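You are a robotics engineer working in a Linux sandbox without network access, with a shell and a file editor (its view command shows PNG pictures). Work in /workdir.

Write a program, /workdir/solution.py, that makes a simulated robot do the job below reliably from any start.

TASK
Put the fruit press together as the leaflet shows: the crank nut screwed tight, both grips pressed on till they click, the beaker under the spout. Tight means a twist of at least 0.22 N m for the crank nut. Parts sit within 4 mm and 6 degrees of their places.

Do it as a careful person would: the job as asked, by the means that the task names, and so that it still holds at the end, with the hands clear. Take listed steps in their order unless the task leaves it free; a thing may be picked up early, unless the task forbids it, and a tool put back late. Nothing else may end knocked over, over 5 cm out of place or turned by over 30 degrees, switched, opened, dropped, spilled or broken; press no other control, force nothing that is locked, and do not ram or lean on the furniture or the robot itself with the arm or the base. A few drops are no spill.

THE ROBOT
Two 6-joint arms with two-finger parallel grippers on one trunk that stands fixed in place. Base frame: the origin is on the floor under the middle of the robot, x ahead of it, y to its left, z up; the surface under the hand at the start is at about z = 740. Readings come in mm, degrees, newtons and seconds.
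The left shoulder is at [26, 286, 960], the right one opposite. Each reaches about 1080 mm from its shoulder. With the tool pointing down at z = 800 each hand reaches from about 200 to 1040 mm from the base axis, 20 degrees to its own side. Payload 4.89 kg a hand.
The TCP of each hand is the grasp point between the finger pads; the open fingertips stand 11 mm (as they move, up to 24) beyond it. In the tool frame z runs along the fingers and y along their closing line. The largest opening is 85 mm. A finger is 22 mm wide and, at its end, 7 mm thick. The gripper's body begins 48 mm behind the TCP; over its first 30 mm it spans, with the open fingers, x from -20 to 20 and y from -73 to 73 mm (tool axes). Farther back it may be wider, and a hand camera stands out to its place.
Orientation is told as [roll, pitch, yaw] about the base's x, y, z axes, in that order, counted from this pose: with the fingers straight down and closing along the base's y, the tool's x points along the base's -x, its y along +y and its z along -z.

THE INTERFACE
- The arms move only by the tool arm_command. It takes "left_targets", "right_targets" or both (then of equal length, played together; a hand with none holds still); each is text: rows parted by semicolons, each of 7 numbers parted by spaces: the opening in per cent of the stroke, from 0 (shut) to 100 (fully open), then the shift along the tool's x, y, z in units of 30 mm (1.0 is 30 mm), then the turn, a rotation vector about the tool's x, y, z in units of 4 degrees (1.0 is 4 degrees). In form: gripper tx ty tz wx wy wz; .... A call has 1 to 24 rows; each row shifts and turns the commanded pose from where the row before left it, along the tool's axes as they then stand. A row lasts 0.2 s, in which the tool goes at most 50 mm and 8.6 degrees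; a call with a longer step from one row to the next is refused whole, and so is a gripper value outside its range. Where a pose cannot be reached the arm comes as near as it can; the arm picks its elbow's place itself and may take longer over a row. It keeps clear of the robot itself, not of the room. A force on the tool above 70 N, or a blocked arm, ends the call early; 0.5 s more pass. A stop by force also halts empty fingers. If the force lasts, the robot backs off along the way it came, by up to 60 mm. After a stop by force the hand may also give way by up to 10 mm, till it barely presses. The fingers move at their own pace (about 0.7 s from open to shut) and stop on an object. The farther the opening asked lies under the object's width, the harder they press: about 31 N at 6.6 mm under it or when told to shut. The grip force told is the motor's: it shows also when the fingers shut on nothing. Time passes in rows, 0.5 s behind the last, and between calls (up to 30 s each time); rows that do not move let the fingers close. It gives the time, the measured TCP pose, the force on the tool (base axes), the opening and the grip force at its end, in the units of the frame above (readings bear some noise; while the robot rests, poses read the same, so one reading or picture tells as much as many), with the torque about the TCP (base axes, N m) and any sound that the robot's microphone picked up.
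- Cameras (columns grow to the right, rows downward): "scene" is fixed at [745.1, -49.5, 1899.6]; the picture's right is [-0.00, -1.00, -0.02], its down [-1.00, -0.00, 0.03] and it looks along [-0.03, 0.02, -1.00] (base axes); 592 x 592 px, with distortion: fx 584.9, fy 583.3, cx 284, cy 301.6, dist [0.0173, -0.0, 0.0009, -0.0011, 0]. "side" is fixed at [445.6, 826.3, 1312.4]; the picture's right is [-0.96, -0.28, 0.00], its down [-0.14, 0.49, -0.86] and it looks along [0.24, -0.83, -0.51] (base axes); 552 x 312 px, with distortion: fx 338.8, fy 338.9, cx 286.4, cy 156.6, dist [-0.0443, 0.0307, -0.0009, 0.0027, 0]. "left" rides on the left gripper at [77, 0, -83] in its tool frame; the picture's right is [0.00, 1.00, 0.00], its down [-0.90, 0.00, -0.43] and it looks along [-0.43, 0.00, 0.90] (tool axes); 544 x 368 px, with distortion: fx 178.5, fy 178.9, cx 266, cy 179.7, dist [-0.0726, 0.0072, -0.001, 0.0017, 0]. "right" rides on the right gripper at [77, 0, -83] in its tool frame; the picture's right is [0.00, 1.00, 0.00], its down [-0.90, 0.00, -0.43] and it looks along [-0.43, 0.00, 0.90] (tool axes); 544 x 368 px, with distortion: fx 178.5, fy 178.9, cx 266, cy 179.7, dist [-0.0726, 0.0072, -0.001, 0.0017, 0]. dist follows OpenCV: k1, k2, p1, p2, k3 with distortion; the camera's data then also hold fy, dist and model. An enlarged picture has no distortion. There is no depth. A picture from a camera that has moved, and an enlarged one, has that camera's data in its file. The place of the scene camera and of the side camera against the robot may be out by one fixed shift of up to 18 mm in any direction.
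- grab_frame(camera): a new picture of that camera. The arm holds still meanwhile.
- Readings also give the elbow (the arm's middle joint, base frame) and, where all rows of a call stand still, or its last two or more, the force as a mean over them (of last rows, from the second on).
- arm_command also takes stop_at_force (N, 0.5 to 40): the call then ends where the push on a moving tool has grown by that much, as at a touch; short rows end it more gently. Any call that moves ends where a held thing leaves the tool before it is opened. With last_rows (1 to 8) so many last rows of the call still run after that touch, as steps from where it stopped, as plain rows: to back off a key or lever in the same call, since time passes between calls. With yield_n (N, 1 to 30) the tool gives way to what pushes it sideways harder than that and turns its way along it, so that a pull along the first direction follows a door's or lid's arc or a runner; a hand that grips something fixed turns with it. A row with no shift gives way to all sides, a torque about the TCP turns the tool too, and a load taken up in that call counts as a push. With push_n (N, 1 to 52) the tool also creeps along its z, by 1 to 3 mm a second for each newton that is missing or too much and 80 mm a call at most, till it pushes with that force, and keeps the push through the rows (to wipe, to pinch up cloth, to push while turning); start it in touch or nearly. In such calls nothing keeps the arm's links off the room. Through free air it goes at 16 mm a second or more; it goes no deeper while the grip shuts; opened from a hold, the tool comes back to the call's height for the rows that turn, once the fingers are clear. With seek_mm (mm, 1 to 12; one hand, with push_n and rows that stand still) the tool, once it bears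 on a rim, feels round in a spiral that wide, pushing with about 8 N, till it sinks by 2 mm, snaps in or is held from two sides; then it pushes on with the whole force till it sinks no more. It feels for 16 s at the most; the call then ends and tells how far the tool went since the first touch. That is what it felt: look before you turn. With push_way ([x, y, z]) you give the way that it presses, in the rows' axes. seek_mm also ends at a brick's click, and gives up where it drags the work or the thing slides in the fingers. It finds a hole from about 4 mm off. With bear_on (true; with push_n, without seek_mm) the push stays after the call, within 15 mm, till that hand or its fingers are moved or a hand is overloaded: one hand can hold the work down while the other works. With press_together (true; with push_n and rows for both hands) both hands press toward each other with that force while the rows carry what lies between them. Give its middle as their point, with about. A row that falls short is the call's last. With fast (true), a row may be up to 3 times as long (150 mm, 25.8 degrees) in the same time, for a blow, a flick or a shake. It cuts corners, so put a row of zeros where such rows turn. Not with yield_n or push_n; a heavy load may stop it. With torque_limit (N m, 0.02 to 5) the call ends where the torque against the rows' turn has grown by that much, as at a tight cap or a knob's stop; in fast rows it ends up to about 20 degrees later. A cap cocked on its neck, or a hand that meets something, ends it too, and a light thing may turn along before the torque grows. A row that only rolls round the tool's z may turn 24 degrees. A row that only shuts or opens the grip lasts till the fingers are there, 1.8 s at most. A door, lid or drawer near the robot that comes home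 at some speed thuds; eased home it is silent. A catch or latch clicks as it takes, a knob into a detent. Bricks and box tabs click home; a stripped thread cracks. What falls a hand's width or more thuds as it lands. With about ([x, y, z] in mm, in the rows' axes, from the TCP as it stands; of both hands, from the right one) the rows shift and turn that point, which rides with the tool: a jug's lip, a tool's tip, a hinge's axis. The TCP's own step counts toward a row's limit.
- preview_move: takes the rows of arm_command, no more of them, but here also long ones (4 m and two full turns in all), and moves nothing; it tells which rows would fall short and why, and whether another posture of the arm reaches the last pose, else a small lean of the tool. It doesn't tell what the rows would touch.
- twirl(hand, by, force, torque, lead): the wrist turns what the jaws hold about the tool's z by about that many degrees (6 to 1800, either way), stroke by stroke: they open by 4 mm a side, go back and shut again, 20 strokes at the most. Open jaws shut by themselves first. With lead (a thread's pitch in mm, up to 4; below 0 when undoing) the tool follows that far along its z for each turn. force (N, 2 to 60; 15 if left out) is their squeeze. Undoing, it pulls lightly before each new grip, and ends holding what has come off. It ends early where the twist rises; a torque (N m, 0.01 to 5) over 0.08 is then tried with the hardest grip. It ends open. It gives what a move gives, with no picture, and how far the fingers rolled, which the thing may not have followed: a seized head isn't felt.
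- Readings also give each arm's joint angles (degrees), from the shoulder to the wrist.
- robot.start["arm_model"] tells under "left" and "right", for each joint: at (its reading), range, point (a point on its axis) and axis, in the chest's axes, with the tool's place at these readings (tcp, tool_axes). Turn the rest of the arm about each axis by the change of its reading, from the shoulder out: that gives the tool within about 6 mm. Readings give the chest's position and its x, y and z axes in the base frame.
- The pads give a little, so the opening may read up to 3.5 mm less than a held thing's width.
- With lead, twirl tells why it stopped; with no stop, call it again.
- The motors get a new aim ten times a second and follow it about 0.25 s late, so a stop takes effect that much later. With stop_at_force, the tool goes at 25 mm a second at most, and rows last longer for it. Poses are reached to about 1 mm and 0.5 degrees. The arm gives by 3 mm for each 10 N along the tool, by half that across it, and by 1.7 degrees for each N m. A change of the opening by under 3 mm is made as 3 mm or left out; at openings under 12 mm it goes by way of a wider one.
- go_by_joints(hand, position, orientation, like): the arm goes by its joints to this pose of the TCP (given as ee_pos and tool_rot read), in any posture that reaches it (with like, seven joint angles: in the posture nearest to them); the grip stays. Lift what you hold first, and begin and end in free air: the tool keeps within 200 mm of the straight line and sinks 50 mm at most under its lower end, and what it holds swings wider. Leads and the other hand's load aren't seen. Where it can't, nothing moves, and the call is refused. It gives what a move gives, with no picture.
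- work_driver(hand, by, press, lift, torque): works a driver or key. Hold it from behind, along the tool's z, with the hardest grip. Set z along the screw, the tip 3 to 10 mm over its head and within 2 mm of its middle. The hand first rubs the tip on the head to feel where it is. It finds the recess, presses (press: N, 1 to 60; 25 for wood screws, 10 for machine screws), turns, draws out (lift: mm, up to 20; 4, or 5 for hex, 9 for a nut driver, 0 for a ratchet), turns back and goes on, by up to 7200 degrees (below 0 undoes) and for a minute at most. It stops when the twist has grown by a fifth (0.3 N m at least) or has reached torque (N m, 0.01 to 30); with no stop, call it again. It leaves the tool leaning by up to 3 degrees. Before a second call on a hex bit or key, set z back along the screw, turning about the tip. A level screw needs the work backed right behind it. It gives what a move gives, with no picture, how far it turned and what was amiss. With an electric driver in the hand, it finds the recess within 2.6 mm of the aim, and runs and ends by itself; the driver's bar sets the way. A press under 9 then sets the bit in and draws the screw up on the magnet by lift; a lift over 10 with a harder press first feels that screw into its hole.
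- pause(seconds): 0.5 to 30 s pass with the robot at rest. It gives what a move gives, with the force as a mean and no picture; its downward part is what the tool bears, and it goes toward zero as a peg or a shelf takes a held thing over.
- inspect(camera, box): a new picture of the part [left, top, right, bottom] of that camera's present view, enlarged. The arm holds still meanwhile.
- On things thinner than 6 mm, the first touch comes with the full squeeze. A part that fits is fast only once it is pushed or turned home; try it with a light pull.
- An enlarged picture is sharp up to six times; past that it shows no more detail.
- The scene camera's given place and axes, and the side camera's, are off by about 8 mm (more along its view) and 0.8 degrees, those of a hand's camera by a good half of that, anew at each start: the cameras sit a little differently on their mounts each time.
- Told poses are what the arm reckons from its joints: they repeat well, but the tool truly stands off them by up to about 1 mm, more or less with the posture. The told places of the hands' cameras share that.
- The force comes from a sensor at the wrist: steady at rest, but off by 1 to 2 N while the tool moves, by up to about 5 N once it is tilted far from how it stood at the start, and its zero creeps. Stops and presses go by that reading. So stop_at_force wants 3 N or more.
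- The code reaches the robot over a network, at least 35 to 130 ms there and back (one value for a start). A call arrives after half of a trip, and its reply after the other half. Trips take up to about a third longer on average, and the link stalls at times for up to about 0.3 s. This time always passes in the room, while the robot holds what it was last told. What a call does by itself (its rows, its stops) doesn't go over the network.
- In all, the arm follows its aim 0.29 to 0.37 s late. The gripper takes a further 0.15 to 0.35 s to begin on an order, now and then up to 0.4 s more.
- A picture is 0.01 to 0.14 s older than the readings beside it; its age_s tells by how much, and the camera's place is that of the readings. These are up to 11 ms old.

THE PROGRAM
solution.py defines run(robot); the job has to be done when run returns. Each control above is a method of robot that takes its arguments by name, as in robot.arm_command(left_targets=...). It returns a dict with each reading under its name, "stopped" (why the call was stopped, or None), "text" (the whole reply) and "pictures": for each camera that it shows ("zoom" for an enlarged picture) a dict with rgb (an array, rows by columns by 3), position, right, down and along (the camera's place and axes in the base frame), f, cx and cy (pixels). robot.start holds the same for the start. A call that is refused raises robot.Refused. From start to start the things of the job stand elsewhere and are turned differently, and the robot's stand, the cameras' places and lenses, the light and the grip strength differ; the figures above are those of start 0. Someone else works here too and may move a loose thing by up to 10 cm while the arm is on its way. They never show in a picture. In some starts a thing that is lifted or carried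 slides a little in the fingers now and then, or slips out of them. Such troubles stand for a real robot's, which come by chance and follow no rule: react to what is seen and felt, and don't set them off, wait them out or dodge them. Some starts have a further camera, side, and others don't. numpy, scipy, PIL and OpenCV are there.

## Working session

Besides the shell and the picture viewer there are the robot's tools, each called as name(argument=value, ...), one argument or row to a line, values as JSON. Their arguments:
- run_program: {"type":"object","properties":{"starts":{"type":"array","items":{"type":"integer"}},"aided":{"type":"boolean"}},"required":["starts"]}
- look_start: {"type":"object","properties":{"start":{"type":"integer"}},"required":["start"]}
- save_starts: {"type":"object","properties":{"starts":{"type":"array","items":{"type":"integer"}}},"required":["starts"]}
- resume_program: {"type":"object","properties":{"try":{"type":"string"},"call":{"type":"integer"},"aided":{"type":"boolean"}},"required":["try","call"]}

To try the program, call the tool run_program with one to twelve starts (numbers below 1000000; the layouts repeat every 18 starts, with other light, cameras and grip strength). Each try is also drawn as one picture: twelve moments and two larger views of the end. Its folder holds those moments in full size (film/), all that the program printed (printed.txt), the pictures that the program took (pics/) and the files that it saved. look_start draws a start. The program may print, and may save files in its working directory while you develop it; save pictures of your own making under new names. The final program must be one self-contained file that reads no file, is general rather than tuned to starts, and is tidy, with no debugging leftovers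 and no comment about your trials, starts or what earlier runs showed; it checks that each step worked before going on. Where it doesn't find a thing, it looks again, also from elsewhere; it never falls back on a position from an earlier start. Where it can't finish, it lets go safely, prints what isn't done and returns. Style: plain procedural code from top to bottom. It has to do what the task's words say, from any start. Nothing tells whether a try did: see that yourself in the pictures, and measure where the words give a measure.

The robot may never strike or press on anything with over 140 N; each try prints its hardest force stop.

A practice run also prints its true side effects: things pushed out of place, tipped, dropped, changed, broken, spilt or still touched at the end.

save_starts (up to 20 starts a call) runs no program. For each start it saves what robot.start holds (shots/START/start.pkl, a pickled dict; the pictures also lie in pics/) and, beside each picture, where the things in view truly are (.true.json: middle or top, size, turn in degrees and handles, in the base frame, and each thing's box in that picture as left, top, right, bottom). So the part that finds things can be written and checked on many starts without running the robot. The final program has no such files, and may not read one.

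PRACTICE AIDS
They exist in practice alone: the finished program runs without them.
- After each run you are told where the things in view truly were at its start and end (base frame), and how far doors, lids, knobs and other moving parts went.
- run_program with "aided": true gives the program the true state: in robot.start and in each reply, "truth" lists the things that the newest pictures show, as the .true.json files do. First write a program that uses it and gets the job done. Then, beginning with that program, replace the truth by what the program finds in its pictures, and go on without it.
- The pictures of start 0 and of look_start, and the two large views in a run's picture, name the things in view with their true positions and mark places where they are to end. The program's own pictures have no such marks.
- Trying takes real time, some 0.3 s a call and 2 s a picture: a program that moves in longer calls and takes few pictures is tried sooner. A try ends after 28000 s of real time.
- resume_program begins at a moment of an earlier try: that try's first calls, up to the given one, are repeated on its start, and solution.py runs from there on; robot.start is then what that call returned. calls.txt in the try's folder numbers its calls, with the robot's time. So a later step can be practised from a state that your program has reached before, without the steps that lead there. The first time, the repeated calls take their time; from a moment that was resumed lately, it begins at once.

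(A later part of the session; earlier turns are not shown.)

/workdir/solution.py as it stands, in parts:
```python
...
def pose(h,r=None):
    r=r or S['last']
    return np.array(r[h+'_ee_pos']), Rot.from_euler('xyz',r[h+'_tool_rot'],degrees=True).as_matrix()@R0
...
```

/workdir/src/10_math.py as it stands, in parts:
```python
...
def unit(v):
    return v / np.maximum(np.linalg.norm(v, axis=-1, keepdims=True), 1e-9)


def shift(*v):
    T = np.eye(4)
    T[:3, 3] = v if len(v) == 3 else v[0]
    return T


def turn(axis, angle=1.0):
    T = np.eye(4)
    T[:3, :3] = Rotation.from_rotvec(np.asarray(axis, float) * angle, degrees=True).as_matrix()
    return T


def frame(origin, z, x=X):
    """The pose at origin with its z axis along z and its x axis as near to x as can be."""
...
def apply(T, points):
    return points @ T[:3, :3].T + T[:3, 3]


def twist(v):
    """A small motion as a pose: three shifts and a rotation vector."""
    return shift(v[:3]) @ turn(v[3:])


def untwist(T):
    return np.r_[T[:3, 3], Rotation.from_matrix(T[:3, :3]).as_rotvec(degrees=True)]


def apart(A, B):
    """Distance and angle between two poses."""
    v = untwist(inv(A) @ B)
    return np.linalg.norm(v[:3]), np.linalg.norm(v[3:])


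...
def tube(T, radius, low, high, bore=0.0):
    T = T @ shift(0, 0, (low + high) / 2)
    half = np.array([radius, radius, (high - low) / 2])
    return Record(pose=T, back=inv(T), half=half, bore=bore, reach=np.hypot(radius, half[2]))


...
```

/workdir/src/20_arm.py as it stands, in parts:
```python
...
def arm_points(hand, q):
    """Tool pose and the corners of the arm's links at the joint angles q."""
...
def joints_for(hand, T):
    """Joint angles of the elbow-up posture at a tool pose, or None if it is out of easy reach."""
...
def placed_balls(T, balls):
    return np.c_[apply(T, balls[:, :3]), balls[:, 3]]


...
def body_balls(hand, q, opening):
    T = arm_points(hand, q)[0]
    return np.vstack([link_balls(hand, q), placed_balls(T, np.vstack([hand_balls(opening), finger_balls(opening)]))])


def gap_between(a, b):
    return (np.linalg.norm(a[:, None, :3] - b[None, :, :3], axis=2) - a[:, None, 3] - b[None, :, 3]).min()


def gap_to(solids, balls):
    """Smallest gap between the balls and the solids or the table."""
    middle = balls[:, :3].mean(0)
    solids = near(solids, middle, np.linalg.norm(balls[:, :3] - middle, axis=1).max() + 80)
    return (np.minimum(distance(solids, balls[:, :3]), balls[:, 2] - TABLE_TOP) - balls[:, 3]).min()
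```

```bash
cd /workdir/src; cat > 30_motion.py <<'EOF'

# ---------------------------------------------------------------- moving

class Setback(Exception):
    """A step did not work out and may be tried afresh."""


def ask(name, **arguments):
    reply = getattr(state.robot, name)(**arguments)
    if "left_ee_pos" in reply:
        state.reading = reply
    return reply


def measured(hand):
    T = shift(state.reading[hand + "_ee_pos"])
    T[:3, :3] = Rotation.from_euler("xyz", state.reading[hand + "_tool_rot"], degrees=True).as_matrix()
    return T @ POINTING_DOWN


def joints(hand):
    return np.delete(state.reading[hand + "_joint angles"], 2)


def width(hand):
    return state.reading[hand + "_opening"]


def play(hand, poses, **options):
    """Send the tool through the poses, one row each. Returns why it stopped early, or None."""
    for first in range(0, len(poses), 24):
        rows = []
        for T in poses[first:first + 24]:
            step = untwist(inv(state.aim[hand]) @ T)
            rows.append(" ".join(f"{v:.4f}" for v in [state.opening[hand] / 0.85, *step[:3] / 30, *step[3:] / 4]))
            state.aim[hand] = T
        stopped = ask("arm_command", **{hand + "_targets": "; ".join(rows)}, **options)["stopped"]
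        miss = untwist(inv(state.aim[hand]) @ measured(hand))
        off = np.linalg.norm(miss[:3]) > 2.5 or np.linalg.norm(miss[3:]) > 1.2
        state.aim[hand] = state.aim[hand] @ twist(miss * (1.0 if stopped or off else 0.25))
        if stopped:
            return stopped
    return None


def line(A, B, step=30.0, angle=7.0):
    """Poses along the straight way from A to B."""
    v = untwist(inv(A) @ B)
    count = int(max(1, np.ceil(np.linalg.norm(v[:3]) / step), np.ceil(np.linalg.norm(v[3:]) / angle)))
    return [A @ twist(v * (i + 1) / count) for i in range(count)]


def glide(hand, T, step=30.0, **options):
    return play(hand, line(state.aim[hand], T, step), **options)


def set_jaws(hand, opening):
    state.opening[hand] = float(np.clip(opening, 0, 85))
    play(hand, [state.aim[hand]])


def obstacles(*skip):
    return [s for name, solids in state.solids.items() if name not in skip for s in solids]


def room(hand, q, solids, other=None, load=None):
    """Smallest gap round the arm and its load at the joint angles q."""
    T = arm_points(hand, q)[0]
    balls = body_balls(hand, q, state.opening[hand])
    load = state.load[hand] if load is None else load
    if len(load):
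        balls = np.vstack([balls, placed_balls(T, load)])
    if other is None:
        other = arm_and_load(OTHER[hand])
    return min(gap_to(solids, balls[8:]), gap_to(TRUNK, balls[4:]) - 15,
               gap_between(balls, other) - 5, gap_between(balls[24:], balls[:15]) - 5)


def arm_and_load(hand):
    q = joints(hand)
    return np.vstack([body_balls(hand, q, width(hand)), placed_balls(arm_points(hand, q)[0], state.load[hand])])


def swing(hand, qa, qb):
    """Joint angles on the direct way from qa to qb, close enough together for one row each."""
    for count in itertools.count(1):
        way = np.linspace(qa, qb, count + 1)
        poses = [arm_points(hand, q)[0] for q in way]
        steps = np.array([apart(A, B) for A, B in zip(poses, poses[1:])])
        if np.all(steps.max(0) <= (44, 8)):
            return list(way[1:])


def route(hand, goal, margin=18.0):
    """Joint angles of a clear way to the goal, straight or over raised waypoints, or None."""
    solids, other = obstacles(), arm_and_load(OTHER[hand])
    start = joints(hand)
    ends = [(q, arm_points(hand, q)[0], room(hand, q, solids, other)) for q in (start, goal)]

    def leg(qa, qb):
        way = swing(hand, qa, qb)
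        for q in np.linspace(qa, qb, 2 * len(way) + 1)[1:]:
            T = arm_points(hand, q)[0]
            allowed = min(gap - 1 + 0.15 * np.linalg.norm(T[:3, 3] - end[:3, 3]) for _, end, gap in ends)
            if room(hand, q, solids, other) < min(margin, allowed):
                return None
        return way

    def raised(q, height):
        T = arm_points(hand, q)[0]
        lifted = joints_for(hand, shift(0, 0, max(0.0, height - T[2, 3])) @ T)
        return q if lifted is None else lifted

    home = np.r_[(start[0] + goal[0]) / 2, PARKED[1:5], (start[5] + goal[5]) / 2]
    options = [[]] + [[raised(start, h), raised(goal, h)] for h in (900, 1000, 1100)]
    options += [[raised(start, 1080), via, raised(goal, 1080)] for via in (home, PARKED)]
    for stops in options:
        way, stops = [], [start] + stops + [goal]
        for qa, qb in zip(stops, stops[1:]):
            part = leg(qa, qb) if np.abs(qa - qb).max() > 1e-6 else []
            if part is None:
                break
            way += part
        else:
            return way
    return None


def travel(hand, T):
    """Bring the tool to a pose through free air; the other arm makes way if it has to."""
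    goal = joints_for(hand, T)
    if goal is None:
        raise Setback("a pose is out of reach")
    other = OTHER[hand]
    blocked = gap_between(body_balls(hand, goal, 85), arm_and_load(other)) < 12
    way = None if blocked else route(hand, goal)
    if way is None and np.abs(joints(other) - PARKED).max() > 3 and not state.pinned:
        state.pinned = True
        try:
            park(other)
        finally:
            state.pinned = False
    way = way or route(hand, goal) or route(hand, goal, margin=5.0)
    if way is None:
        raise Setback("there is no clear way")
    stopped = play(hand, [arm_points(hand, q)[0] for q in way[:-1]] + [T])
    if not stopped and apart(state.aim[hand], T)[0] > 1.5:
        stopped = glide(hand, T)
    if stopped or apart(measured(hand), T)[0] > 4:
        raise Setback(f"the {hand} arm did not arrive ({stopped})")


def park(hand):
    travel(hand, arm_points(hand, PARKED)[0])


def effort(hand, q):
    return np.abs((q - joints(hand)) * JOINT_COST).max()

EOF
cat > 40_camera.py <<'EOF'

# ---------------------------------------------------------------- cameras

def told_pose(picture):
    T = shift(picture["position"])
    axes = np.stack([picture["right"], picture["down"], picture["along"]], 1)
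    T[:3, :3] = Rotation.from_matrix(axes).as_matrix()
    return T


def project(view, points):
    p = apply(view.back, points)
    return view.centre + view.f * p[..., :2] / np.maximum(p[..., 2:], 1.0)


def rays(view, pixels):
    p = (np.asarray(pixels, float) - view.centre) / view.f
    return np.concatenate([p, np.ones_like(p[..., :1])], -1) @ view.pose[:3, :3].T


def at_height(view, pixels, z):
    d = rays(view, pixels)
    return view.eye + d * ((z - view.eye[2]) / d[..., 2])[..., None]


def seat(view):
    """Set a view's pose from its told pose and what is known of the camera's true mounting."""
    view.pose = view.told @ state.trim[view.camera]
    view.back, view.eye = inv(view.pose), view.pose[:3, 3]
    return view


def snap(camera, point, radius):
    """An enlarged picture round a point, reaching radius above and below it."""
    lens = state.robot.start["pictures"][camera]
    told = told_pose(lens) if camera not in HANDS else state.aim[camera] @ state.mount[camera]
    p = apply(inv(told @ state.trim[camera]), np.asarray(point, float))
    size = np.array(lens["rgb"].shape[1::-1], float)
    ray = p[:2] / p[2]
    k1, k2 = lens.get("dist", (0, 0))[:2]
    middle = [lens["cx"], lens["cy"]] + lens["f"] * ray * (1 + k1 * (ray @ ray) + k2 * (ray @ ray) ** 2)
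    half = size * np.clip(lens["f"] * radius * np.sqrt(1 + ray @ ray) / p[2] / size[1], 1 / 12, 0.49)
    middle = np.clip(middle, half, size - half)
    area = [int(round(v)) for v in np.r_[middle - half, middle + half]]
    picture = ask("inspect", camera=camera, box=area)["pictures"]["zoom"]
    view = Record(camera=camera, told=told_pose(picture), f=picture["f"], rgb=np.ascontiguousarray(picture["rgb"]),
                  centre=np.array([picture["cx"], picture["cy"]]),
                  body=np.vstack([body_balls(hand, joints(hand), width(hand)) for hand in HANDS]))
    return seat(view)


def viewpoint(hand, point, direction, reach, rolls=range(0, 360, 30), margin=25.0):
    """The easiest clear tool pose from which the hand's camera looks at a point along a direction."""
    options = []
    for roll in rolls:
        T = frame(point - unit(direction) * reach, direction, -X) @ turn(Z, roll) @ shift(-state.mount[hand][:3, 3])
        q = joints_for(hand, T)
        if q is not None:
            options.append((effort(hand, q), T, q))
    parked = body_balls(OTHER[hand], PARKED, 85)
    for _, T, q in sorted(options, key=lambda option: option[0]):
        if room(hand, q, obstacles(), None if state.pinned else parked) > margin:
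            return T
    return None


def downward(lean, azimuth):
    """A direction that leans from straight down toward an azimuth."""
    return apply(turn(Z, azimuth) @ turn(Y, -lean), -Z)


def look(hand, point, direction, reach, radius, **options):
    """Go and take one enlarged picture. Returns a list of that view, empty if it can't be had."""
    T = viewpoint(hand, np.asarray(point, float), direction, reach, **options)
    if T is None:
        return []
    travel(hand, T)
    return [snap(hand, point, radius)]


def wake(robot):
    state.robot, state.reading, state.pinned = robot, robot.start, False
    state.aim = {hand: measured(hand) for hand in HANDS}
    state.opening = {hand: 85.0 for hand in HANDS}
    state.load = {hand: np.zeros((0, 4)) for hand in HANDS}
    state.trim = {camera: np.eye(4) for camera in robot.start["pictures"]}
    state.mount = {hand: inv(measured(hand)) @ told_pose(robot.start["pictures"][hand]) for hand in HANDS}
    state.solids = {}


def plan_view(view, low, high, z, pitch):
    """A view's picture laid out on the level z, rows along x and columns along y."""
    grid = np.stack(np.meshgrid(np.arange(low[0], high[0], pitch), np.arange(low[1], high[1], pitch), [z], indexing="ij"), -1)[:, :, 0]
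    pixels = project(view, grid).astype(np.float32)
    return cv2.remap(view.rgb, pixels[..., 0], pixels[..., 1], cv2.INTER_LINEAR), grid


def spot_press():
    """Rough middle of the press: the largest round patch of deep red in the overhead picture."""
    view = snap("scene", np.array([600.0, 50.0, 780.0]), 600)
    picture, grid = plan_view(view, (250, -500), (1100, 600), 815, 4.0)
    r, g, b = np.moveaxis(picture.astype(np.float32), 2, 0)
    red = (r > 2.2 * g + 8) & (r > 2.0 * b) & (g < b + 0.13 * r)
    dark = (picture.max(2) < 50) & (picture.max(2) > 0)
    radius = 4.0 * np.hypot(*np.mgrid[-24:25, -24:25])
    inner, ring = (radius < 52) * 1.0, ((radius > 58) & (radius < 76)) * 1.0
    score = cv2.filter2D(red * 1.0, -1, inner / inner.sum()) * cv2.filter2D(dark * 1.0, -1, ring / ring.sum())
    return grid[np.unravel_index(score.argmax(), score.shape)], score.max()

EOF
cat > /workdir/dev/collect.py <<'EOF'

import pickle, time
def keep(name, views):
    out=[]
    for v in views:
        d={k:x for k,x in vars(v).items() if k in('camera','told','f','centre','body','tool')}; d['png']=cv2.imencode('.png',v.rgb)[1]; out.append(d)
    pickle.dump(out,open(name+'.pkl','wb'))
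def run(robot):
    t0=time.time(); print('start',t0)
    wake(robot)
    global play
    play0=play
    def play(hand,poses,**o):
        s=play0(hand,poses,**o); print(hand,len(poses),untwist(inv(poses[-1])@measured(hand)).round(1),s); return s
    state.solids['all']=[box(shift(700,0,740),[500,700,270])]
    for h in HANDS: park(h)
    c,s=spot_press(); print('press',c,s)
    state.solids['all']=[box(shift(c[0]-50,50,740),[220,600,125]),tube(shift(c),100,-80,160),box(shift(c[0]+330,100,740),[170,500,300])]
    keep('scene',[snap('scene',np.array([c[0]+dx,c[1]+dy,760]),220) for dx in(-80,) for dy in(-360,0,380)]+[snap('scene',np.array([c[0]+180,c[1]+150,850]),250)])
    for h,sg in (('left',1),('right',-1)):
        cal=[]
        P=c+[70,40,0]
        for lean,az,rolls in [(35,0,[0,30,-30]),(35,-70*sg,[70*sg,40*sg]),(30,60*sg,[-60*sg,-30*sg]),(10,0,[-100*sg,-70*sg,-40*sg]),(10,0,[100*sg,70*sg,40*sg]),(20,170,[0,30,-30,60,-60,90,-90])]:
            v=look(h,P,downward(lean,az),360,150,rolls=rolls); print('cal',h,lean,az,len(v),joints(h))
            for x in v: x.tool=measured(h)
            cal+=v
        keep('cal_'+h,cal)
        sv=[]
        for k,dy in enumerate((130,310,490) if sg>0 else (-130,-290,-450)):
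            for dx in ((30,-190) if k%2==0 else (-190,30)):
                P=np.array([c[0]+dx,c[1]+dy,760])
                T=viewpoint(h,P,-Z,420,rolls=(0,))
                if T is None: T=viewpoint(h,P,downward(12,0 if dx>0 else 180),420)
                if T is None: print('no view',P); continue
                travel(h,T)
                sv.append(snap(h,P,190))
        keep('sur_'+h,sv)
        park(h)
    print('end',time.time(),time.time()-t0)
EOF
cd /workdir; cat src/10* src/20* src/30* src/40* dev/collect.py > solution.py
```

```text
(no output)
```

run_program(
  starts=[0,2,15],
)

```text
start 0: the program ran to its end; ended at 68 s after 47 calls; force stops 0; side effects: none; picture: runs/005_start0/film.png
truly, at the start (base frame, mm): drain disc middle [845.0, -220.0, 762.0], turned -90.0 degrees; pressing plate middle [845.0, -370.0, 765.0], turned -90.0 degrees; packing block middle [695.0, -167.0, 770.0], turned -46.0 degrees; packing block middle [725.0, -300.0, 770.0], turned -90.0 degrees; thrust washer middle [635.0, -356.0, 757.0], turned -130.0 degrees; oak stave middle [633.0, 356.0, 807.0], turned -125.0 degrees; oak stave middle [664.0, 37.0, 763.0], turned 162.0 degrees; oak stave middle [648.0, 247.0, 757.0], turned -8.0 degrees; oak stave middle [735.0, 133.0, 757.0], turned 169.0 degrees; oak stave middle [793.0, 99.0, 767.0], turned 173.0 degrees; oak stave middle [710.0, 376.0, 757.0], turned 4.0 degrees; oak stave middle [682.0, 308.0, 807.0], turned -90.0 degrees; oak stave middle [632.0, 308.0, 807.0], turned -111.0 degrees; oak stave middle [891.0, 125.0, 757.0], turned -178.0 degrees; oak stave middle [870.0, 106.0, 766.0], turned -174.0 degrees; iron hoop middle [796.0, 266.0, 761.0], turned -83.0 degrees
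truly, at the end (base frame, mm): drain disc middle [845.0, -220.0, 762.0], turned -90.0 degrees; pressing plate middle [845.0, -370.0, 765.0], turned -90.0 degrees; packing block middle [695.0, -167.0, 770.0], turned -46.0 degrees; packing block middle [725.0, -300.0, 770.0], turned -90.0 degrees; thrust washer middle [635.0, -356.0, 757.0], turned -130.0 degrees; oak stave middle [633.0, 356.0, 807.0], turned -125.0 degrees; oak stave middle [664.0, 37.0, 763.0], turned 162.0 degrees; oak stave middle [648.0, 247.0, 757.0], turned -8.0 degrees; oak stave middle [735.0, 133.0, 757.0], turned 169.0 degrees; oak stave middle [793.0, 99.0, 767.0], turned 173.0 degrees; oak stave middle [710.0, 376.0, 757.0], turned 4.0 degrees; oak stave middle [682.0, 308.0, 807.0], turned -90.0 degrees; oak stave middle [632.0, 308.0, 807.0], turned -111.0 degrees; oak stave middle [891.0, 125.0, 757.0], turned -178.0 degrees; oak stave middle [870.0, 106.0, 766.0], turned -174.0 degrees; iron hoop middle [796.0, 266.0, 761.0], turned -83.0 degrees
start 1798748596.0330555
left 14 [ 0.2 -0.2  0.1  0.2 -0.1  0. ] None
right 13 [0.  0.1 0.  0.  0.  0. ] None
press [798.  -4. 815.] 0.84618619123707
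left 21 [-0.1  0.6  0.7  0.  -0.1  0.1] None
cal left 35 0 1 [ 19.7  26.7  80.8 141.  101.2  46.2]
left 10 [-0.4 -0.   0.4 -0.3 -0.  -0.1] None
cal left 35 -70 1 [  0.5  40.6  53.8 108.4  57.7 -31.8]
cal left 30 60 0 [  0.5  40.6  53.8 108.4  57.7 -31.8]
left 14 [ 0.9  0.5  1.1 -0.2 -0.2  0. ] None
cal left 10 0 1 [13.3 46.9 33.9 90.4 92.5 83.2]
left 22 [ 0.  -0.6  0.8 -0.   0.2 -0. ] None
cal left 10 0 1 [ 24.   57.   15.9  82.2  94.2 -76.3]
cal left 20 170 0 [ 24.   57.   15.9  82.2  94.2 -76.3]
left 6 [ 0.2 -0.2  0.6  0.  -0.2  0.1] None
left 8 [ 0.3 -0.4  0.2  0.   0.   0. ] None
left 5 [-0.7  0.3  0.1  0.1  0.   0.1] None
left 5 [ 0.6 -0.4  0.7  0.2  0.2 -0.1] None
left 4 [-0.4 -0.3 -0.1 -0.1  0.1 -0.2] None
left 4 [-0.2  0.5 -0.4 -0.  -0.1 -0.1] None
left 8 [-0.5  0.1 -0.1  0.1 -0.1 -0.1] None
right 23 [ 0.5  0.4 -0.5  0.3 -0.2 -0.1] None
cal right 35 0 1 [ 25.6  32.1  71.9 136.1 104.7  51.4]
right 10 [-0.4  0.8 -0.6 -0.1 -0.3 -0.4] None
cal right 35 70 1 [  5.7  43.7  49.1 109.9  58.7 -26.4]
cal right 30 -60 0 [  5.7  43.7  49.1 109.9  58.7 -26.4]
right 15 [ 0.3 -0.3 -0.  -0.1  0.1  0. ] None
cal right 10 0 1 [18.1 56.1 16.5 82.2 93.  87.8]
cal right 10 0 0 [18.1 56.1 16.5 82.2 93.  87.8]
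cal right 20 170 0 [18.1 56.1 16.5 82.2 93.  87.8]
right 6 [ 0.2  0.1 -0.3 -0.2  0.2 -0.1] None
right 5 [ 0.5  0.   0.   0.  -0.1  0. ] None
right 4 [-0.3 -0.3 -0.1 -0.2  0.   0. ] None
right 5 [-0.2 -0.   0.5  0.1  0.3  0.1] None
right 4 [-0.5  0.  -0.3 -0.   0.2 -0. ] None
right 5 [-0.3  0.4  0.  -0.1 -0.1  0.1] None
right 9 [-0.8 -0.1 -0.7  0.2 -0.2  0.1] None
end 1798748679.6316535 83.59859824180603

start 2: the program ran to its end; ended at 67 s after 53 calls; force stops 0; side effects: none; picture: runs/005_start2/film.png
truly, at the start (base frame, mm): drain disc middle [541.0, -149.0, 762.0], turned 90.0 degrees; pressing plate middle [569.0, -321.0, 765.0], turned -105.0 degrees; packing block middle [368.0, -123.0, 770.0], turned 166.0 degrees; packing block middle [375.0, -250.0, 770.0], turned -90.0 degrees; thrust washer middle [384.0, -386.0, 757.0], turned 72.0 degrees; oak stave middle [295.0, 449.0, 807.0], turned -152.0 degrees; oak stave middle [299.0, 237.0, 807.0], turned 71.0 degrees; oak stave middle [512.0, 263.0, 757.0], turned -89.0 degrees; oak stave middle [391.0, 173.0, 757.0], turned -140.0 degrees; oak stave middle [254.0, 104.0, 757.0], turned 32.0 degrees; oak stave middle [226.0, 446.0, 757.0], turned -35.0 degrees; oak stave middle [235.0, 138.0, 770.0], turned -43.0 degrees; oak stave middle [247.0, 52.0, 807.0], turned -130.0 degrees; oak stave middle [505.0, 215.0, 757.0], turned 73.0 degrees; oak stave middle [510.0, 171.0, 757.0], turned 87.0 degrees; iron hoop middle [475.0, 360.0, 761.0], turned -90.0 degrees
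truly, at the end (base frame, mm): drain disc middle [541.0, -149.0, 762.0], turned 90.0 degrees; pressing plate middle [569.0, -321.0, 765.0], turned -105.0 degrees; packing block middle [368.0, -123.0, 770.0], turned 166.0 degrees; packing block middle [375.0, -250.0, 770.0], turned -90.0 degrees; thrust washer middle [384.0, -386.0, 757.0], turned 72.0 degrees; oak stave middle [295.0, 449.0, 807.0], turned -152.0 degrees; oak stave middle [299.0, 237.0, 807.0], turned 71.0 degrees; oak stave middle [512.0, 263.0, 757.0], turned -89.0 degrees; oak stave middle [391.0, 173.0, 757.0], turned -140.0 degrees; oak stave middle [254.0, 104.0, 757.0], turned 32.0 degrees; oak stave middle [226.0, 446.0, 757.0], turned -35.0 degrees; oak stave middle [235.0, 138.0, 770.0], turned -43.0 degrees; oak stave middle [247.0, 52.0, 807.0], turned -130.0 degrees; oak stave middle [505.0, 215.0, 757.0], turned 73.0 degrees; oak stave middle [510.0, 171.0, 757.0], turned 87.0 degrees; iron hoop middle [475.0, 360.0, 761.0], turned -90.0 degrees
start 1798748597.0183952
left 12 [-0.1 -0.   0.4 -0.  -0.2  0. ] None
right 10 [ 0.4 -0.4  0.1 -0.1 -0.1 -0. ] None
press [442.  40. 815.] 0.844933142712976
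left 14 [-0.   0.4  0.3 -0.2 -0.2  0.1] None
cal left 35 0 1 [ 33.9 -14.9 126.3 141.6 108.9  58.8]
left 11 [ 0.1  0.6 -0.1 -0.2 -0.2  0.1] None
cal left 35 -70 1 [ -5.5 -10.1 117.9 117.9  56.3 -39. ]
left 16 [ 0.1  0.5 -0.2  0.2  0.2  0.1] None
cal left 30 60 1 [ 42.3  16.3  81.5  91.1 119.1 100.4]
left 4 [ 0.3  0.5 -0.3  0.2  0.1 -0.1] None
cal left 10 0 1 [ 19.3   0.9  98.7 109.2  93.   59. ]
left 10 [ 0.5 -0.3  0.4  0.3  0.2  0.2] None
cal left 10 0 1 [ 29.3   9.7  88.9 107.   94.6 -11.3]
cal left 20 170 0 [ 29.3   9.7  88.9 107.   94.6 -11.3]
left 6 [ 0.3 -0.4  0.1  0.2 -0.1 -0.3] None
left 6 [ 0.4  0.9  0.7  0.1 -0.2 -0.1] None
left 5 [ 0.1  0.5 -0.4  0.3 -0.1 -0.1] None
left 6 [ 0.6  0.1 -0.1 -0.  -0.1 -0.1] None
left 5 [-1.3 -0.2 -0.1 -0.3  0.3  0.4] None
left 6 [-0.7 -0.3 -0.5 -0.2 -0.3 -0. ] None
left 5 [ 0.  -0.8 -1.3 -0.   0.1 -0. ] None
right 21 [ 0.9  0.5  0.4  0.1  0.  -0.1] None
cal right 35 0 1 [ 50.6   4.6 107.3 135.8 116.3  74.9]
right 10 [-0.1 -0.3 -0.1 -0.1 -0.2  0.1] None
cal right 35 70 1 [ 15.6   0.5 111.4 134.3  62.  -15.3]
right 16 [-0.2  0.1  1.  -0.2  0.   0.1] None
cal right 30 -60 1 [ 51.7  37.4  48.9  74.5 117.8 111.2]
right 4 [ 0.5  0.1 -0.2 -0.2  0.3 -0.1] None
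cal right 10 0 1 [ 34.5  15.3  81.7 105.3  95.4  73.9]
right 10 [-0.4  0.4  0.8  0.   0.2 -0.2] None
cal right 10 0 1 [41.5 26.2 66.3 99.9 96.7  0.9]
cal right 20 170 0 [41.5 26.2 66.3 99.9 96.7  0.9]
right 6 [ 0.  -0.2  0.1 -0.1 -0.   0.2] None
right 6 [ 0.6  0.3  0.7  0.1 -0.2  0.1] None
right 5 [ 0.7  0.6 -0.4 -0.1 -0.1  0.1] None
right 6 [-0.3 -0.3 -0.4  0.1  0.1  0.1] None
right 4 [ 0.7 -0.7 -0.3 -0.2 -0.1  0.1] None
right 6 [-0.2 -0.6 -0.5  0.  -0.2  0.1] None
right 8 [-0.4 -0.1 -1.4 -0.1 -0.   0.1] None
end 1798748680.6457233 83.62732815742493

start 15: the program ran to its end; ended at 68 s after 53 calls; force stops 0; side effects: none; picture: runs/005_start15/film.png
truly, at the start (base frame, mm): drain disc middle [495.0, -120.0, 762.0], turned -90.0 degrees; pressing plate middle [544.0, -273.0, 765.0], turned 30.0 degrees; packing block middle [379.0, -65.0, 770.0], turned -114.0 degrees; packing block middle [354.0, -179.0, 770.0], turned 159.0 degrees; thrust washer middle [325.0, -325.0, 757.0], turned 82.0 degrees; oak stave middle [280.0, 405.0, 770.0], turned -23.0 degrees; oak stave middle [317.0, 306.0, 772.0], turned 37.0 degrees; oak stave middle [367.0, 376.0, 807.0], turned -160.0 degrees; oak stave middle [237.0, 172.0, 757.0], turned 78.0 degrees; oak stave middle [439.0, 244.0, 757.0], turned -121.0 degrees; oak stave middle [238.0, 520.0, 755.0], turned -31.0 degrees; oak stave middle [332.0, 408.0, 807.0], turned -90.0 degrees; oak stave middle [459.0, 300.0, 757.0], turned 74.0 degrees; oak stave middle [369.0, 251.0, 757.0], turned 12.0 degrees; oak stave middle [316.0, 245.0, 807.0], turned 53.0 degrees; iron hoop middle [475.0, 410.0, 761.0], turned -90.0 degrees
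truly, at the end (base frame, mm): drain disc middle [495.0, -120.0, 762.0], turned -90.0 degrees; pressing plate middle [544.0, -273.0, 765.0], turned 30.0 degrees; packing block middle [379.0, -65.0, 770.0], turned -114.0 degrees; packing block middle [354.0, -179.0, 770.0], turned 159.0 degrees; thrust washer middle [325.0, -325.0, 757.0], turned 82.0 degrees; oak stave middle [280.0, 405.0, 770.0], turned -23.0 degrees; oak stave middle [317.0, 306.0, 772.0], turned 37.0 degrees; oak stave middle [367.0, 376.0, 807.0], turned -160.0 degrees; oak stave middle [237.0, 172.0, 757.0], turned 78.0 degrees; oak stave middle [439.0, 244.0, 757.0], turned -121.0 degrees; oak stave middle [238.0, 520.0, 755.0], turned -31.0 degrees; oak stave middle [332.0, 408.0, 807.0], turned -90.0 degrees; oak stave middle [459.0, 300.0, 757.0], turned 74.0 degrees; oak stave middle [369.0, 251.0, 757.0], turned 12.0 degrees; oak stave middle [316.0, 245.0, 807.0], turned 53.0 degrees; iron hoop middle [475.0, 410.0, 761.0], turned -90.0 degrees
start 1798748597.3553946
left 9 [-0.3  0.4 -0.2  0.2 -0.1  0. ] None
right 14 [ 0.3  0.2  0.8 -0.2 -0.1 -0. ] None
press [458.  80. 815.] 0.67443444621983
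left 13 [ 0.5  0.7 -0.4 -0.2  0.  -0.1] None
cal left 35 0 1 [ 26.6 -18.4 129.  142.6 104.9  52.4]
left 11 [ 0.1  0.6 -0.   0.2  0.   0. ] None
cal left 35 -70 1 [-11.   -9.2 116.1 113.   55.4 -45.8]
left 16 [ 0.3  0.6 -0.2  0.1 -0.3  0. ] None
cal left 30 60 1 [ 38.6  13.4  85.8  94.5 119.9  96.4]
left 4 [ 0.6 -0.   0.2  0.   0.  -0.1] None
cal left 10 0 1 [ 1.450e+01 -1.000e-01  9.980e+01  1.093e+02  9.240e+01  5.440e+01]
left 11 [0.2 0.1 1.1 0.2 0.  0.1] None
cal left 10 0 1 [ 24.7   7.6  91.5 108.2  94.  -15.6]
cal left 20 170 0 [ 24.7   7.6  91.5 108.2  94.  -15.6]
left 6 [ 0.6  0.1 -0.3 -0.  -0.1 -0.2] None
left 6 [ 0.8  0.4  0.  -0.1 -0.2 -0.1] None
left 5 [ 0.6 -0.2  0.   0.1  0.1 -0. ] None
left 6 [-0.8 -0.6  0.5  0.   0.5  0. ] None
left 5 [ 0.  -0.2 -0.6  0.1  0.1 -0. ] None
left 6 [-0.4  0.2  1.  -0.1  0.   0. ] None
left 4 [-0.3 -0.  -0.5 -0.   0.3 -0. ] None
right 23 [ 0.8 -0.   0.1  0.2  0.1  0.2] None
cal right 35 0 1 [ 51.8  10.3 100.5 134.  116.7  76.3]
right 10 [-1.  -0.5 -0.8 -0.2 -0.1 -0.1] None
cal right 35 70 1 [ 19.7   6.  105.9 136.   63.6 -11.3]
right 16 [-0.3  0.4 -0.2 -0.1  0.  -0. ] None
cal right 30 -60 1 [ 52.5  46.5  32.9  67.1 117.5 112. ]
right 4 [-0.1 -0.8 -0.1 -0.1 -0.1  0.1] None
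cal right 10 0 1 [ 36.6  21.   74.1 103.2  96.   76.2]
right 11 [0.1 0.1 0.1 0.  0.2 0. ] None
cal right 10 0 1 [43.  32.9 56.  96.  96.9  2.7]
cal right 20 170 0 [43.  32.9 56.  96.  96.9  2.7]
right 6 [ 0.1  0.2  0.5  0.  -0.3  0.1] None
right 6 [-0.5 -0.3  0.   0.  -0.1  0. ] None
right 5 [ 0.  -0.1 -0.8 -0.1  0.   0. ] None
right 6 [-0.6  0.5 -0.4  0.   0.1  0. ] None
right 4 [-0.4 -0.4 -0.3 -0.2  0.   0. ] None
right 6 [-0.1  0.1  0.5  0.  -0.1  0. ] None
right 9 [-0.1  0.4 -1.  -0.1  0.   0. ] None
end 1798748682.8164852 85.46109080314636
```

```bash
cd /workdir; ls runs; head -50 runs/*5_start0/printed.txt; grep -h -E "^(start|end|press|cal|no view)" runs/00[5-9]*/printed.txt | cut -c1-150
```

```text
002_start0
003_start0
004_start0
005_start0
005_start15
005_start2
start 1798748596.0330555
left 14 [ 0.2 -0.2  0.1  0.2 -0.1  0. ] None
right 13 [0.  0.1 0.  0.  0.  0. ] None
press [798.  -4. 815.] 0.84618619123707
left 21 [-0.1  0.6  0.7  0.  -0.1  0.1] None
cal left 35 0 1 [ 19.7  26.7  80.8 141.  101.2  46.2]
left 10 [-0.4 -0.   0.4 -0.3 -0.  -0.1] None
cal left 35 -70 1 [  0.5  40.6  53.8 108.4  57.7 -31.8]
cal left 30 60 0 [  0.5  40.6  53.8 108.4  57.7 -31.8]
left 14 [ 0.9  0.5  1.1 -0.2 -0.2  0. ] None
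cal left 10 0 1 [13.3 46.9 33.9 90.4 92.5 83.2]
left 22 [ 0.  -0.6  0.8 -0.   0.2 -0. ] None
cal left 10 0 1 [ 24.   57.   15.9  82.2  94.2 -76.3]
cal left 20 170 0 [ 24.   57.   15.9  82.2  94.2 -76.3]
left 6 [ 0.2 -0.2  0.6  0.  -0.2  0.1] None
left 8 [ 0.3 -0.4  0.2  0.   0.   0. ] None
left 5 [-0.7  0.3  0.1  0.1  0.   0.1] None
left 5 [ 0.6 -0.4  0.7  0.2  0.2 -0.1] None
left 4 [-0.4 -0.3 -0.1 -0.1  0.1 -0.2] None
left 4 [-0.2  0.5 -0.4 -0.  -0.1 -0.1] None
left 8 [-0.5  0.1 -0.1  0.1 -0.1 -0.1] None
right 23 [ 0.5  0.4 -0.5  0.3 -0.2 -0.1] None
cal right 35 0 1 [ 25.6  32.1  71.9 136.1 104.7  51.4]
right 10 [-0.4  0.8 -0.6 -0.1 -0.3 -0.4] None
cal right 35 70 1 [  5.7  43.7  49.1 109.9  58.7 -26.4]
cal right 30 -60 0 [  5.7  43.7  49.1 109.9  58.7 -26.4]
right 15 [ 0.3 -0.3 -0.  -0.1  0.1  0. ] None
cal right 10 0 1 [18.1 56.1 16.5 82.2 93.  87.8]
cal right 10 0 0 [18.1 56.1 16.5 82.2 93.  87.8]
cal right 20 170 0 [18.1 56.1 16.5 82.2 93.  87.8]
right 6 [ 0.2  0.1 -0.3 -0.2  0.2 -0.1] None
right 5 [ 0.5  0.   0.   0.  -0.1  0. ] None
right 4 [-0.3 -0.3 -0.1 -0.2  0.   0. ] None
right 5 [-0.2 -0.   0.5  0.1  0.3  0.1] None
right 4 [-0.5  0.  -0.3 -0.   0.2 -0. ] None
right 5 [-0.3  0.4  0.  -0.1 -0.1  0.1] None
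right 9 [-0.8 -0.1 -0.7  0.2 -0.2  0.1] None
end 1798748679.6316535 83.59859824180603
start 1798748596.0330555
press [798.  -4. 815.] 0.84618619123707
cal left 35 0 1 [ 19.7  26.7  80.8 141.  101.2  46.2]
cal left 35 -70 1 [  0.5  40.6  53.8 108.4  57.7 -31.8]
cal left 30 60 0 [  0.5  40.6  53.8 108.4  57.7 -31.8]
cal left 10 0 1 [13.3 46.9 33.9 90.4 92.5 83.2]
cal left 10 0 1 [ 24.   57.   15.9  82.2  94.2 -76.3]
cal left 20 170 0 [ 24.   57.   15.9  82.2  94.2 -76.3]
cal right 35 0 1 [ 25.6  32.1  71.9 136.1 104.7  51.4]
cal right 35 70 1 [  5.7  43.7  49.1 109.9  58.7 -26.4]
cal right 30 -60 0 [  5.7  43.7  49.1 109.9  58.7 -26.4]
cal right 10 0 1 [18.1 56.1 16.5 82.2 93.  87.8]
cal right 10 0 0 [18.1 56.1 16.5 82.2 93.  87.8]
cal right 20 170 0 [18.1 56.1 16.5 82.2 93.  87.8]
end 1798748679.6316535 83.59859824180603
start 1798748597.3553946
press [458.  80. 815.] 0.67443444621983
cal left 35 0 1 [ 26.6 -18.4 129.  142.6 104.9  52.4]
cal left 35 -70 1 [-11.   -9.2 116.1 113.   55.4 -45.8]
cal left 30 60 1 [ 38.6  13.4  85.8  94.5 119.9  96.4]
cal left 10 0 1 [ 1.450e+01 -1.000e-01  9.980e+01  1.093e+02  9.240e+01  5.440e+01]
cal left 10 0 1 [ 24.7   7.6  91.5 108.2  94.  -15.6]
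cal left 20 170 0 [ 24.7   7.6  91.5 108.2  94.  -15.6]
cal right 35 0 1 [ 51.8  10.3 100.5 134.  116.7  76.3]
cal right 35 70 1 [ 19.7   6.  105.9 136.   63.6 -11.3]
cal right 30 -60 1 [ 52.5  46.5  32.9  67.1 117.5 112. ]
cal right 10 0 1 [ 36.6  21.   74.1 103.2  96.   76.2]
cal right 10 0 1 [43.  32.9 56.  96.  96.9  2.7]
cal right 20 170 0 [43.  32.9 56.  96.  96.9  2.7]
end 1798748682.8164852 85.46109080314636
start 1798748597.0183952
press [442.  40. 815.] 0.844933142712976
cal left 35 0 1 [ 33.9 -14.9 126.3 141.6 108.9  58.8]
cal left 35 -70 1 [ -5.5 -10.1 117.9 117.9  56.3 -39. ]
cal left 30 60 1 [ 42.3  16.3  81.5  91.1 119.1 100.4]
cal left 10 0 1 [ 19.3   0.9  98.7 109.2  93.   59. ]
cal left 10 0 1 [ 29.3   9.7  88.9 107.   94.6 -11.3]
cal left 20 170 0 [ 29.3   9.7  88.9 107.   94.6 -11.3]
cal right 35 0 1 [ 50.6   4.6 107.3 135.8 116.3  74.9]
cal right 35 70 1 [ 15.6   0.5 111.4 134.3  62.  -15.3]
cal right 30 -60 1 [ 51.7  37.4  48.9  74.5 117.8 111.2]
cal right 10 0 1 [ 34.5  15.3  81.7 105.3  95.4  73.9]
cal right 10 0 1 [41.5 26.2 66.3 99.9 96.7  0.9]
cal right 20 170 0 [41.5 26.2 66.3 99.9 96.7  0.9]
end 1798748680.6457233 83.62732815742493
```

```bash
cd /workdir; cat > dev/off.py <<'EOF'
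import glob,pickle,sys,time,json
for _f in sorted(glob.glob('/workdir/src/[1-8]*.py')): exec(compile(open(_f).read(),_f,'exec'))
np.set_printoptions(precision=2,suppress=True,linewidth=200)
state.trim={c:np.eye(4) for c in('left','right','scene','side')}
state.solids={}
def unpack(d):
    d=dict(d); d['rgb']=cv2.imdecode(d.pop('png'),1); return seat(Record(**d))
def load(f): return [unpack(d) for d in pickle.load(open(f,'rb'))]
def truth(i):
    names={}
    for f in sorted(glob.glob(f'/workdir/shots/{i%18}/pics/*.true.json')):
        for t in json.load(open(f))['things']: names[(t['name'],tuple(t['centre']))]=t
    return list(names.values())
def sheet(ims,out,cols=3,scale=1):
    ims=[cv2.resize(i,None,fx=scale,fy=scale,interpolation=cv2.INTER_AREA if scale<1 else cv2.INTER_CUBIC) for i in ims]
    H=max(i.shape[0] for i in ims);W=max(i.shape[1] for i in ims); rows=(len(ims)+cols-1)//cols
    M=np.zeros((rows*H,cols*W,3),np.uint8)
    for k,i in enumerate(ims): M[k//cols*H:k//cols*H+i.shape[0],k%cols*W:k%cols*W+i.shape[1]]=i
    cv2.imwrite(out,M[:,:,::-1])
EOF
cat > src/45_calibrate.py <<'EOF'

# ---------------------------------------------------------------- true mounting of the cameras

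def meeting_points(eye_a, ray_a, eye_b, ray_b):
    """Midpoints of the shortest links between pairs of rays, and the links' signed lengths."""
    normal = np.cross(ray_a, ray_b)
    size = (normal**2).sum(1, keepdims=True) + 1e-12
    link = eye_b - eye_a
    along_a = (np.cross(link, ray_b) * normal).sum(1, keepdims=True) / size
    along_b = (np.cross(link, ray_a) * normal).sum(1, keepdims=True) / size
    return (eye_a + along_a * ray_a + eye_b + along_b * ray_b) / 2, (link * unit(normal)).sum(1)


def matched_features(views):
    """For each pair of views, the pixels that show the same spots."""
    sift, matcher = cv2.SIFT_create(1200, contrastThreshold=0.02, enable_precise_upscale=True), cv2.BFMatcher()
    found = []
    for view in views:
        keys, codes = sift.detectAndCompute(cv2.cvtColor(view.rgb, cv2.COLOR_RGB2GRAY), None)
        found.append((np.array([key.pt for key in keys]), codes))
    pairs = []
    for i, j in itertools.combinations(range(len(views)), 2):
        a, b = views[i], views[j]
        if min(len(found[i][0]), len(found[j][0])) < 10 or np.linalg.norm(a.eye - b.eye) < 50:
            continue
        good = [(m.queryIdx, m.trainIdx) for m, n in matcher.knnMatch(found[i][1], found[j][1], k=2) if m.distance < 0.7 * n.distance]
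        if len(good) < 8:
            continue
        pixels_a, pixels_b = found[i][0][[m for m, _ in good]], found[j][0][[n for _, n in good]]
        points, miss = meeting_points(a.eye, rays(a, pixels_a), b.eye, rays(b, pixels_b))
        fits = (np.abs(miss) < 40) & (np.abs(points[:, 2] - 860) < 190)
        if fits.sum() >= 8:
            fits &= np.abs(miss - np.median(miss[fits])) < 5
            keep = np.flatnonzero(fits)[:: 1 + fits.sum() // 60]
            pairs.append((a, b, pixels_a[keep], pixels_b[keep]))
    return pairs


def calibrate(views):
    """Find how each camera really sits, such that the rays to the same spots meet."""
    pairs, cameras = matched_features(views), sorted({view.camera for view in views})
    doubt = np.concatenate([[4, 4, 4, 0.5, 0.5, 0.5] if camera in HANDS else [15, 15, 15, 1, 1, 1] for camera in cameras])

    def misses(values):
        for camera, v in zip(cameras, values.reshape(-1, 6)):
            state.trim[camera] = twist(v)
        for view in views:
            seat(view)
        gaps = [meeting_points(a.eye, rays(a, u), b.eye, rays(b, v))[1] for a, b, u, v in pairs]
        return np.concatenate(gaps + [values / doubt])

    values = np.zeros(len(doubt))
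    for scale in (4.0, 1.0):
        values = least_squares(misses, values, loss="cauchy", f_scale=scale, x_scale=doubt, max_nfev=20).x
    return np.median(np.abs(misses(values))), sum(len(pair[2]) for pair in pairs)

EOF
cat > dev/t_cal.py <<'EOF'
exec(open('/workdir/dev/off.py').read())
for d in sys.argv[1:]:
    V={k:load(f'{d}/{k}.pkl') for k in('scene','cal_left','cal_right','sur_left','sur_right')}
    for h in HANDS:
        print(h,'tool->told scatter',np.std([untwist(inv(V['cal_'+h][0].told)@V['cal_'+h][0].tool@inv(v.tool)@v.told) for v in V['cal_'+h]],0))
    for name,vs in [('L',V['cal_left']),('R',V['cal_right']),('LR',V['cal_left']+V['cal_right']),('all',sum(V.values(),[]))]:
        for c in state.trim: state.trim[c]=np.eye(4)
        for v in vs: seat(v)
        t=time.time(); r=calibrate(vs); print(d,name,np.round(r,2),round(time.time()-t,1),*[untwist(state.trim[c]) for c in('left','right','scene')])
sheet([v.rgb for v in V['cal_left'][:3]+V['sur_left']],'/workdir/tmp/a.png')
EOF
python3 dev/t_cal.py runs/005_start15 runs/005_start2 runs/005_start0
```

```text
left tool->told scatter [0.33 0.13 0.23 0.05 0.09 0.11]
right tool->told scatter [0.27 0.36 0.13 0.04 0.06 0.08]
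runs/005_start15 L [  0.35 290.  ] 0.3 [ -1.22 -62.82 134.26  -0.66  -1.02  -0.24] [0. 0. 0. 0. 0. 0.] [0. 0. 0. 0. 0. 0.]
runs/005_start15 R [  0.37 293.  ] 0.3 [0. 0. 0. 0. 0. 0.] [  0.62 -50.43  99.18  -0.37  -0.56   0.52] [0. 0. 0. 0. 0. 0.]
runs/005_start15 LR [   0.37 1184.  ] 1.0 [ -2.25 -49.36 107.17  -0.55  -1.02  -0.01] [  0.78 -48.85  95.74  -0.39  -0.45   0.42] [0. 0. 0. 0. 0. 0.]
runs/005_start15 all [   0.41 3337.  ] 4.3 [-6.72 -1.62  9.98 -0.47 -0.3  -0.34] [-0.6   1.48 -5.97  0.06 -0.02  0.14] [ -2.02  -0.74 -15.13  -0.36  -0.18   0.42]
left tool->told scatter [0.43 0.12 0.17 0.07 0.03 0.02]
right tool->told scatter [0.33 0.17 0.34 0.05 0.04 0.02]
runs/005_start2 L [  0.38 336.  ] 0.3 [  2.27 -37.09  77.34   0.11   0.36  -0.91] [0. 0. 0. 0. 0. 0.] [0. 0. 0. 0. 0. 0.]
runs/005_start2 R [  0.3 255. ] 0.3 [0. 0. 0. 0. 0. 0.] [ -0.45 -88.27 179.51  -0.45   0.1    0.29] [0. 0. 0. 0. 0. 0.]
runs/005_start2 LR [   0.36 1178.  ] 1.0 [  3.33 -45.46  95.03   0.07   0.01  -0.8 ] [  0.26 -44.67  86.01  -0.06   0.13  -0.28] [0. 0. 0. 0. 0. 0.]
runs/005_start2 all [   0.44 3072.  ] 4.5 [ 3.69  0.56  0.86  0.15 -0.04 -0.47] [ -0.51   2.36 -12.83   0.15   0.1    0.06] [ 0.37  6.29 10.08  0.03  0.56  0.05]
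left tool->told scatter [0.39 0.35 0.38 0.09 0.05 0.04]
right tool->told scatter [0.04 0.08 0.04 0.07 0.04 0.02]
runs/005_start0 L [  0.17 162.  ] 0.2 [  -1.89 -111.34  237.8    -0.63    0.69   -0.04] [0. 0. 0. 0. 0. 0.] [0. 0. 0. 0. 0. 0.]
runs/005_start0 R [ 0.28 96.  ] 0.1 [0. 0. 0. 0. 0. 0.] [-0.67 -1.12 -0.14 -0.1   0.31 -0.06] [0. 0. 0. 0. 0. 0.]
runs/005_start0 LR [  0.25 603.  ] 0.8 [  -1.15 -113.34  240.62   -1.01    0.31   -0.06] [  -4.35 -115.48  240.63   -0.24    3.63    0.04] [0. 0. 0. 0. 0. 0.]
runs/005_start0 all [   0.43 2919.  ] 4.7 [ 0.53  4.95  2.13 -0.59 -0.38  0.35] [-0.12  2.72 -6.09  0.15  0.38 -0.37] [ -3.52   2.07 -17.65   0.14   0.85   0.13]
```

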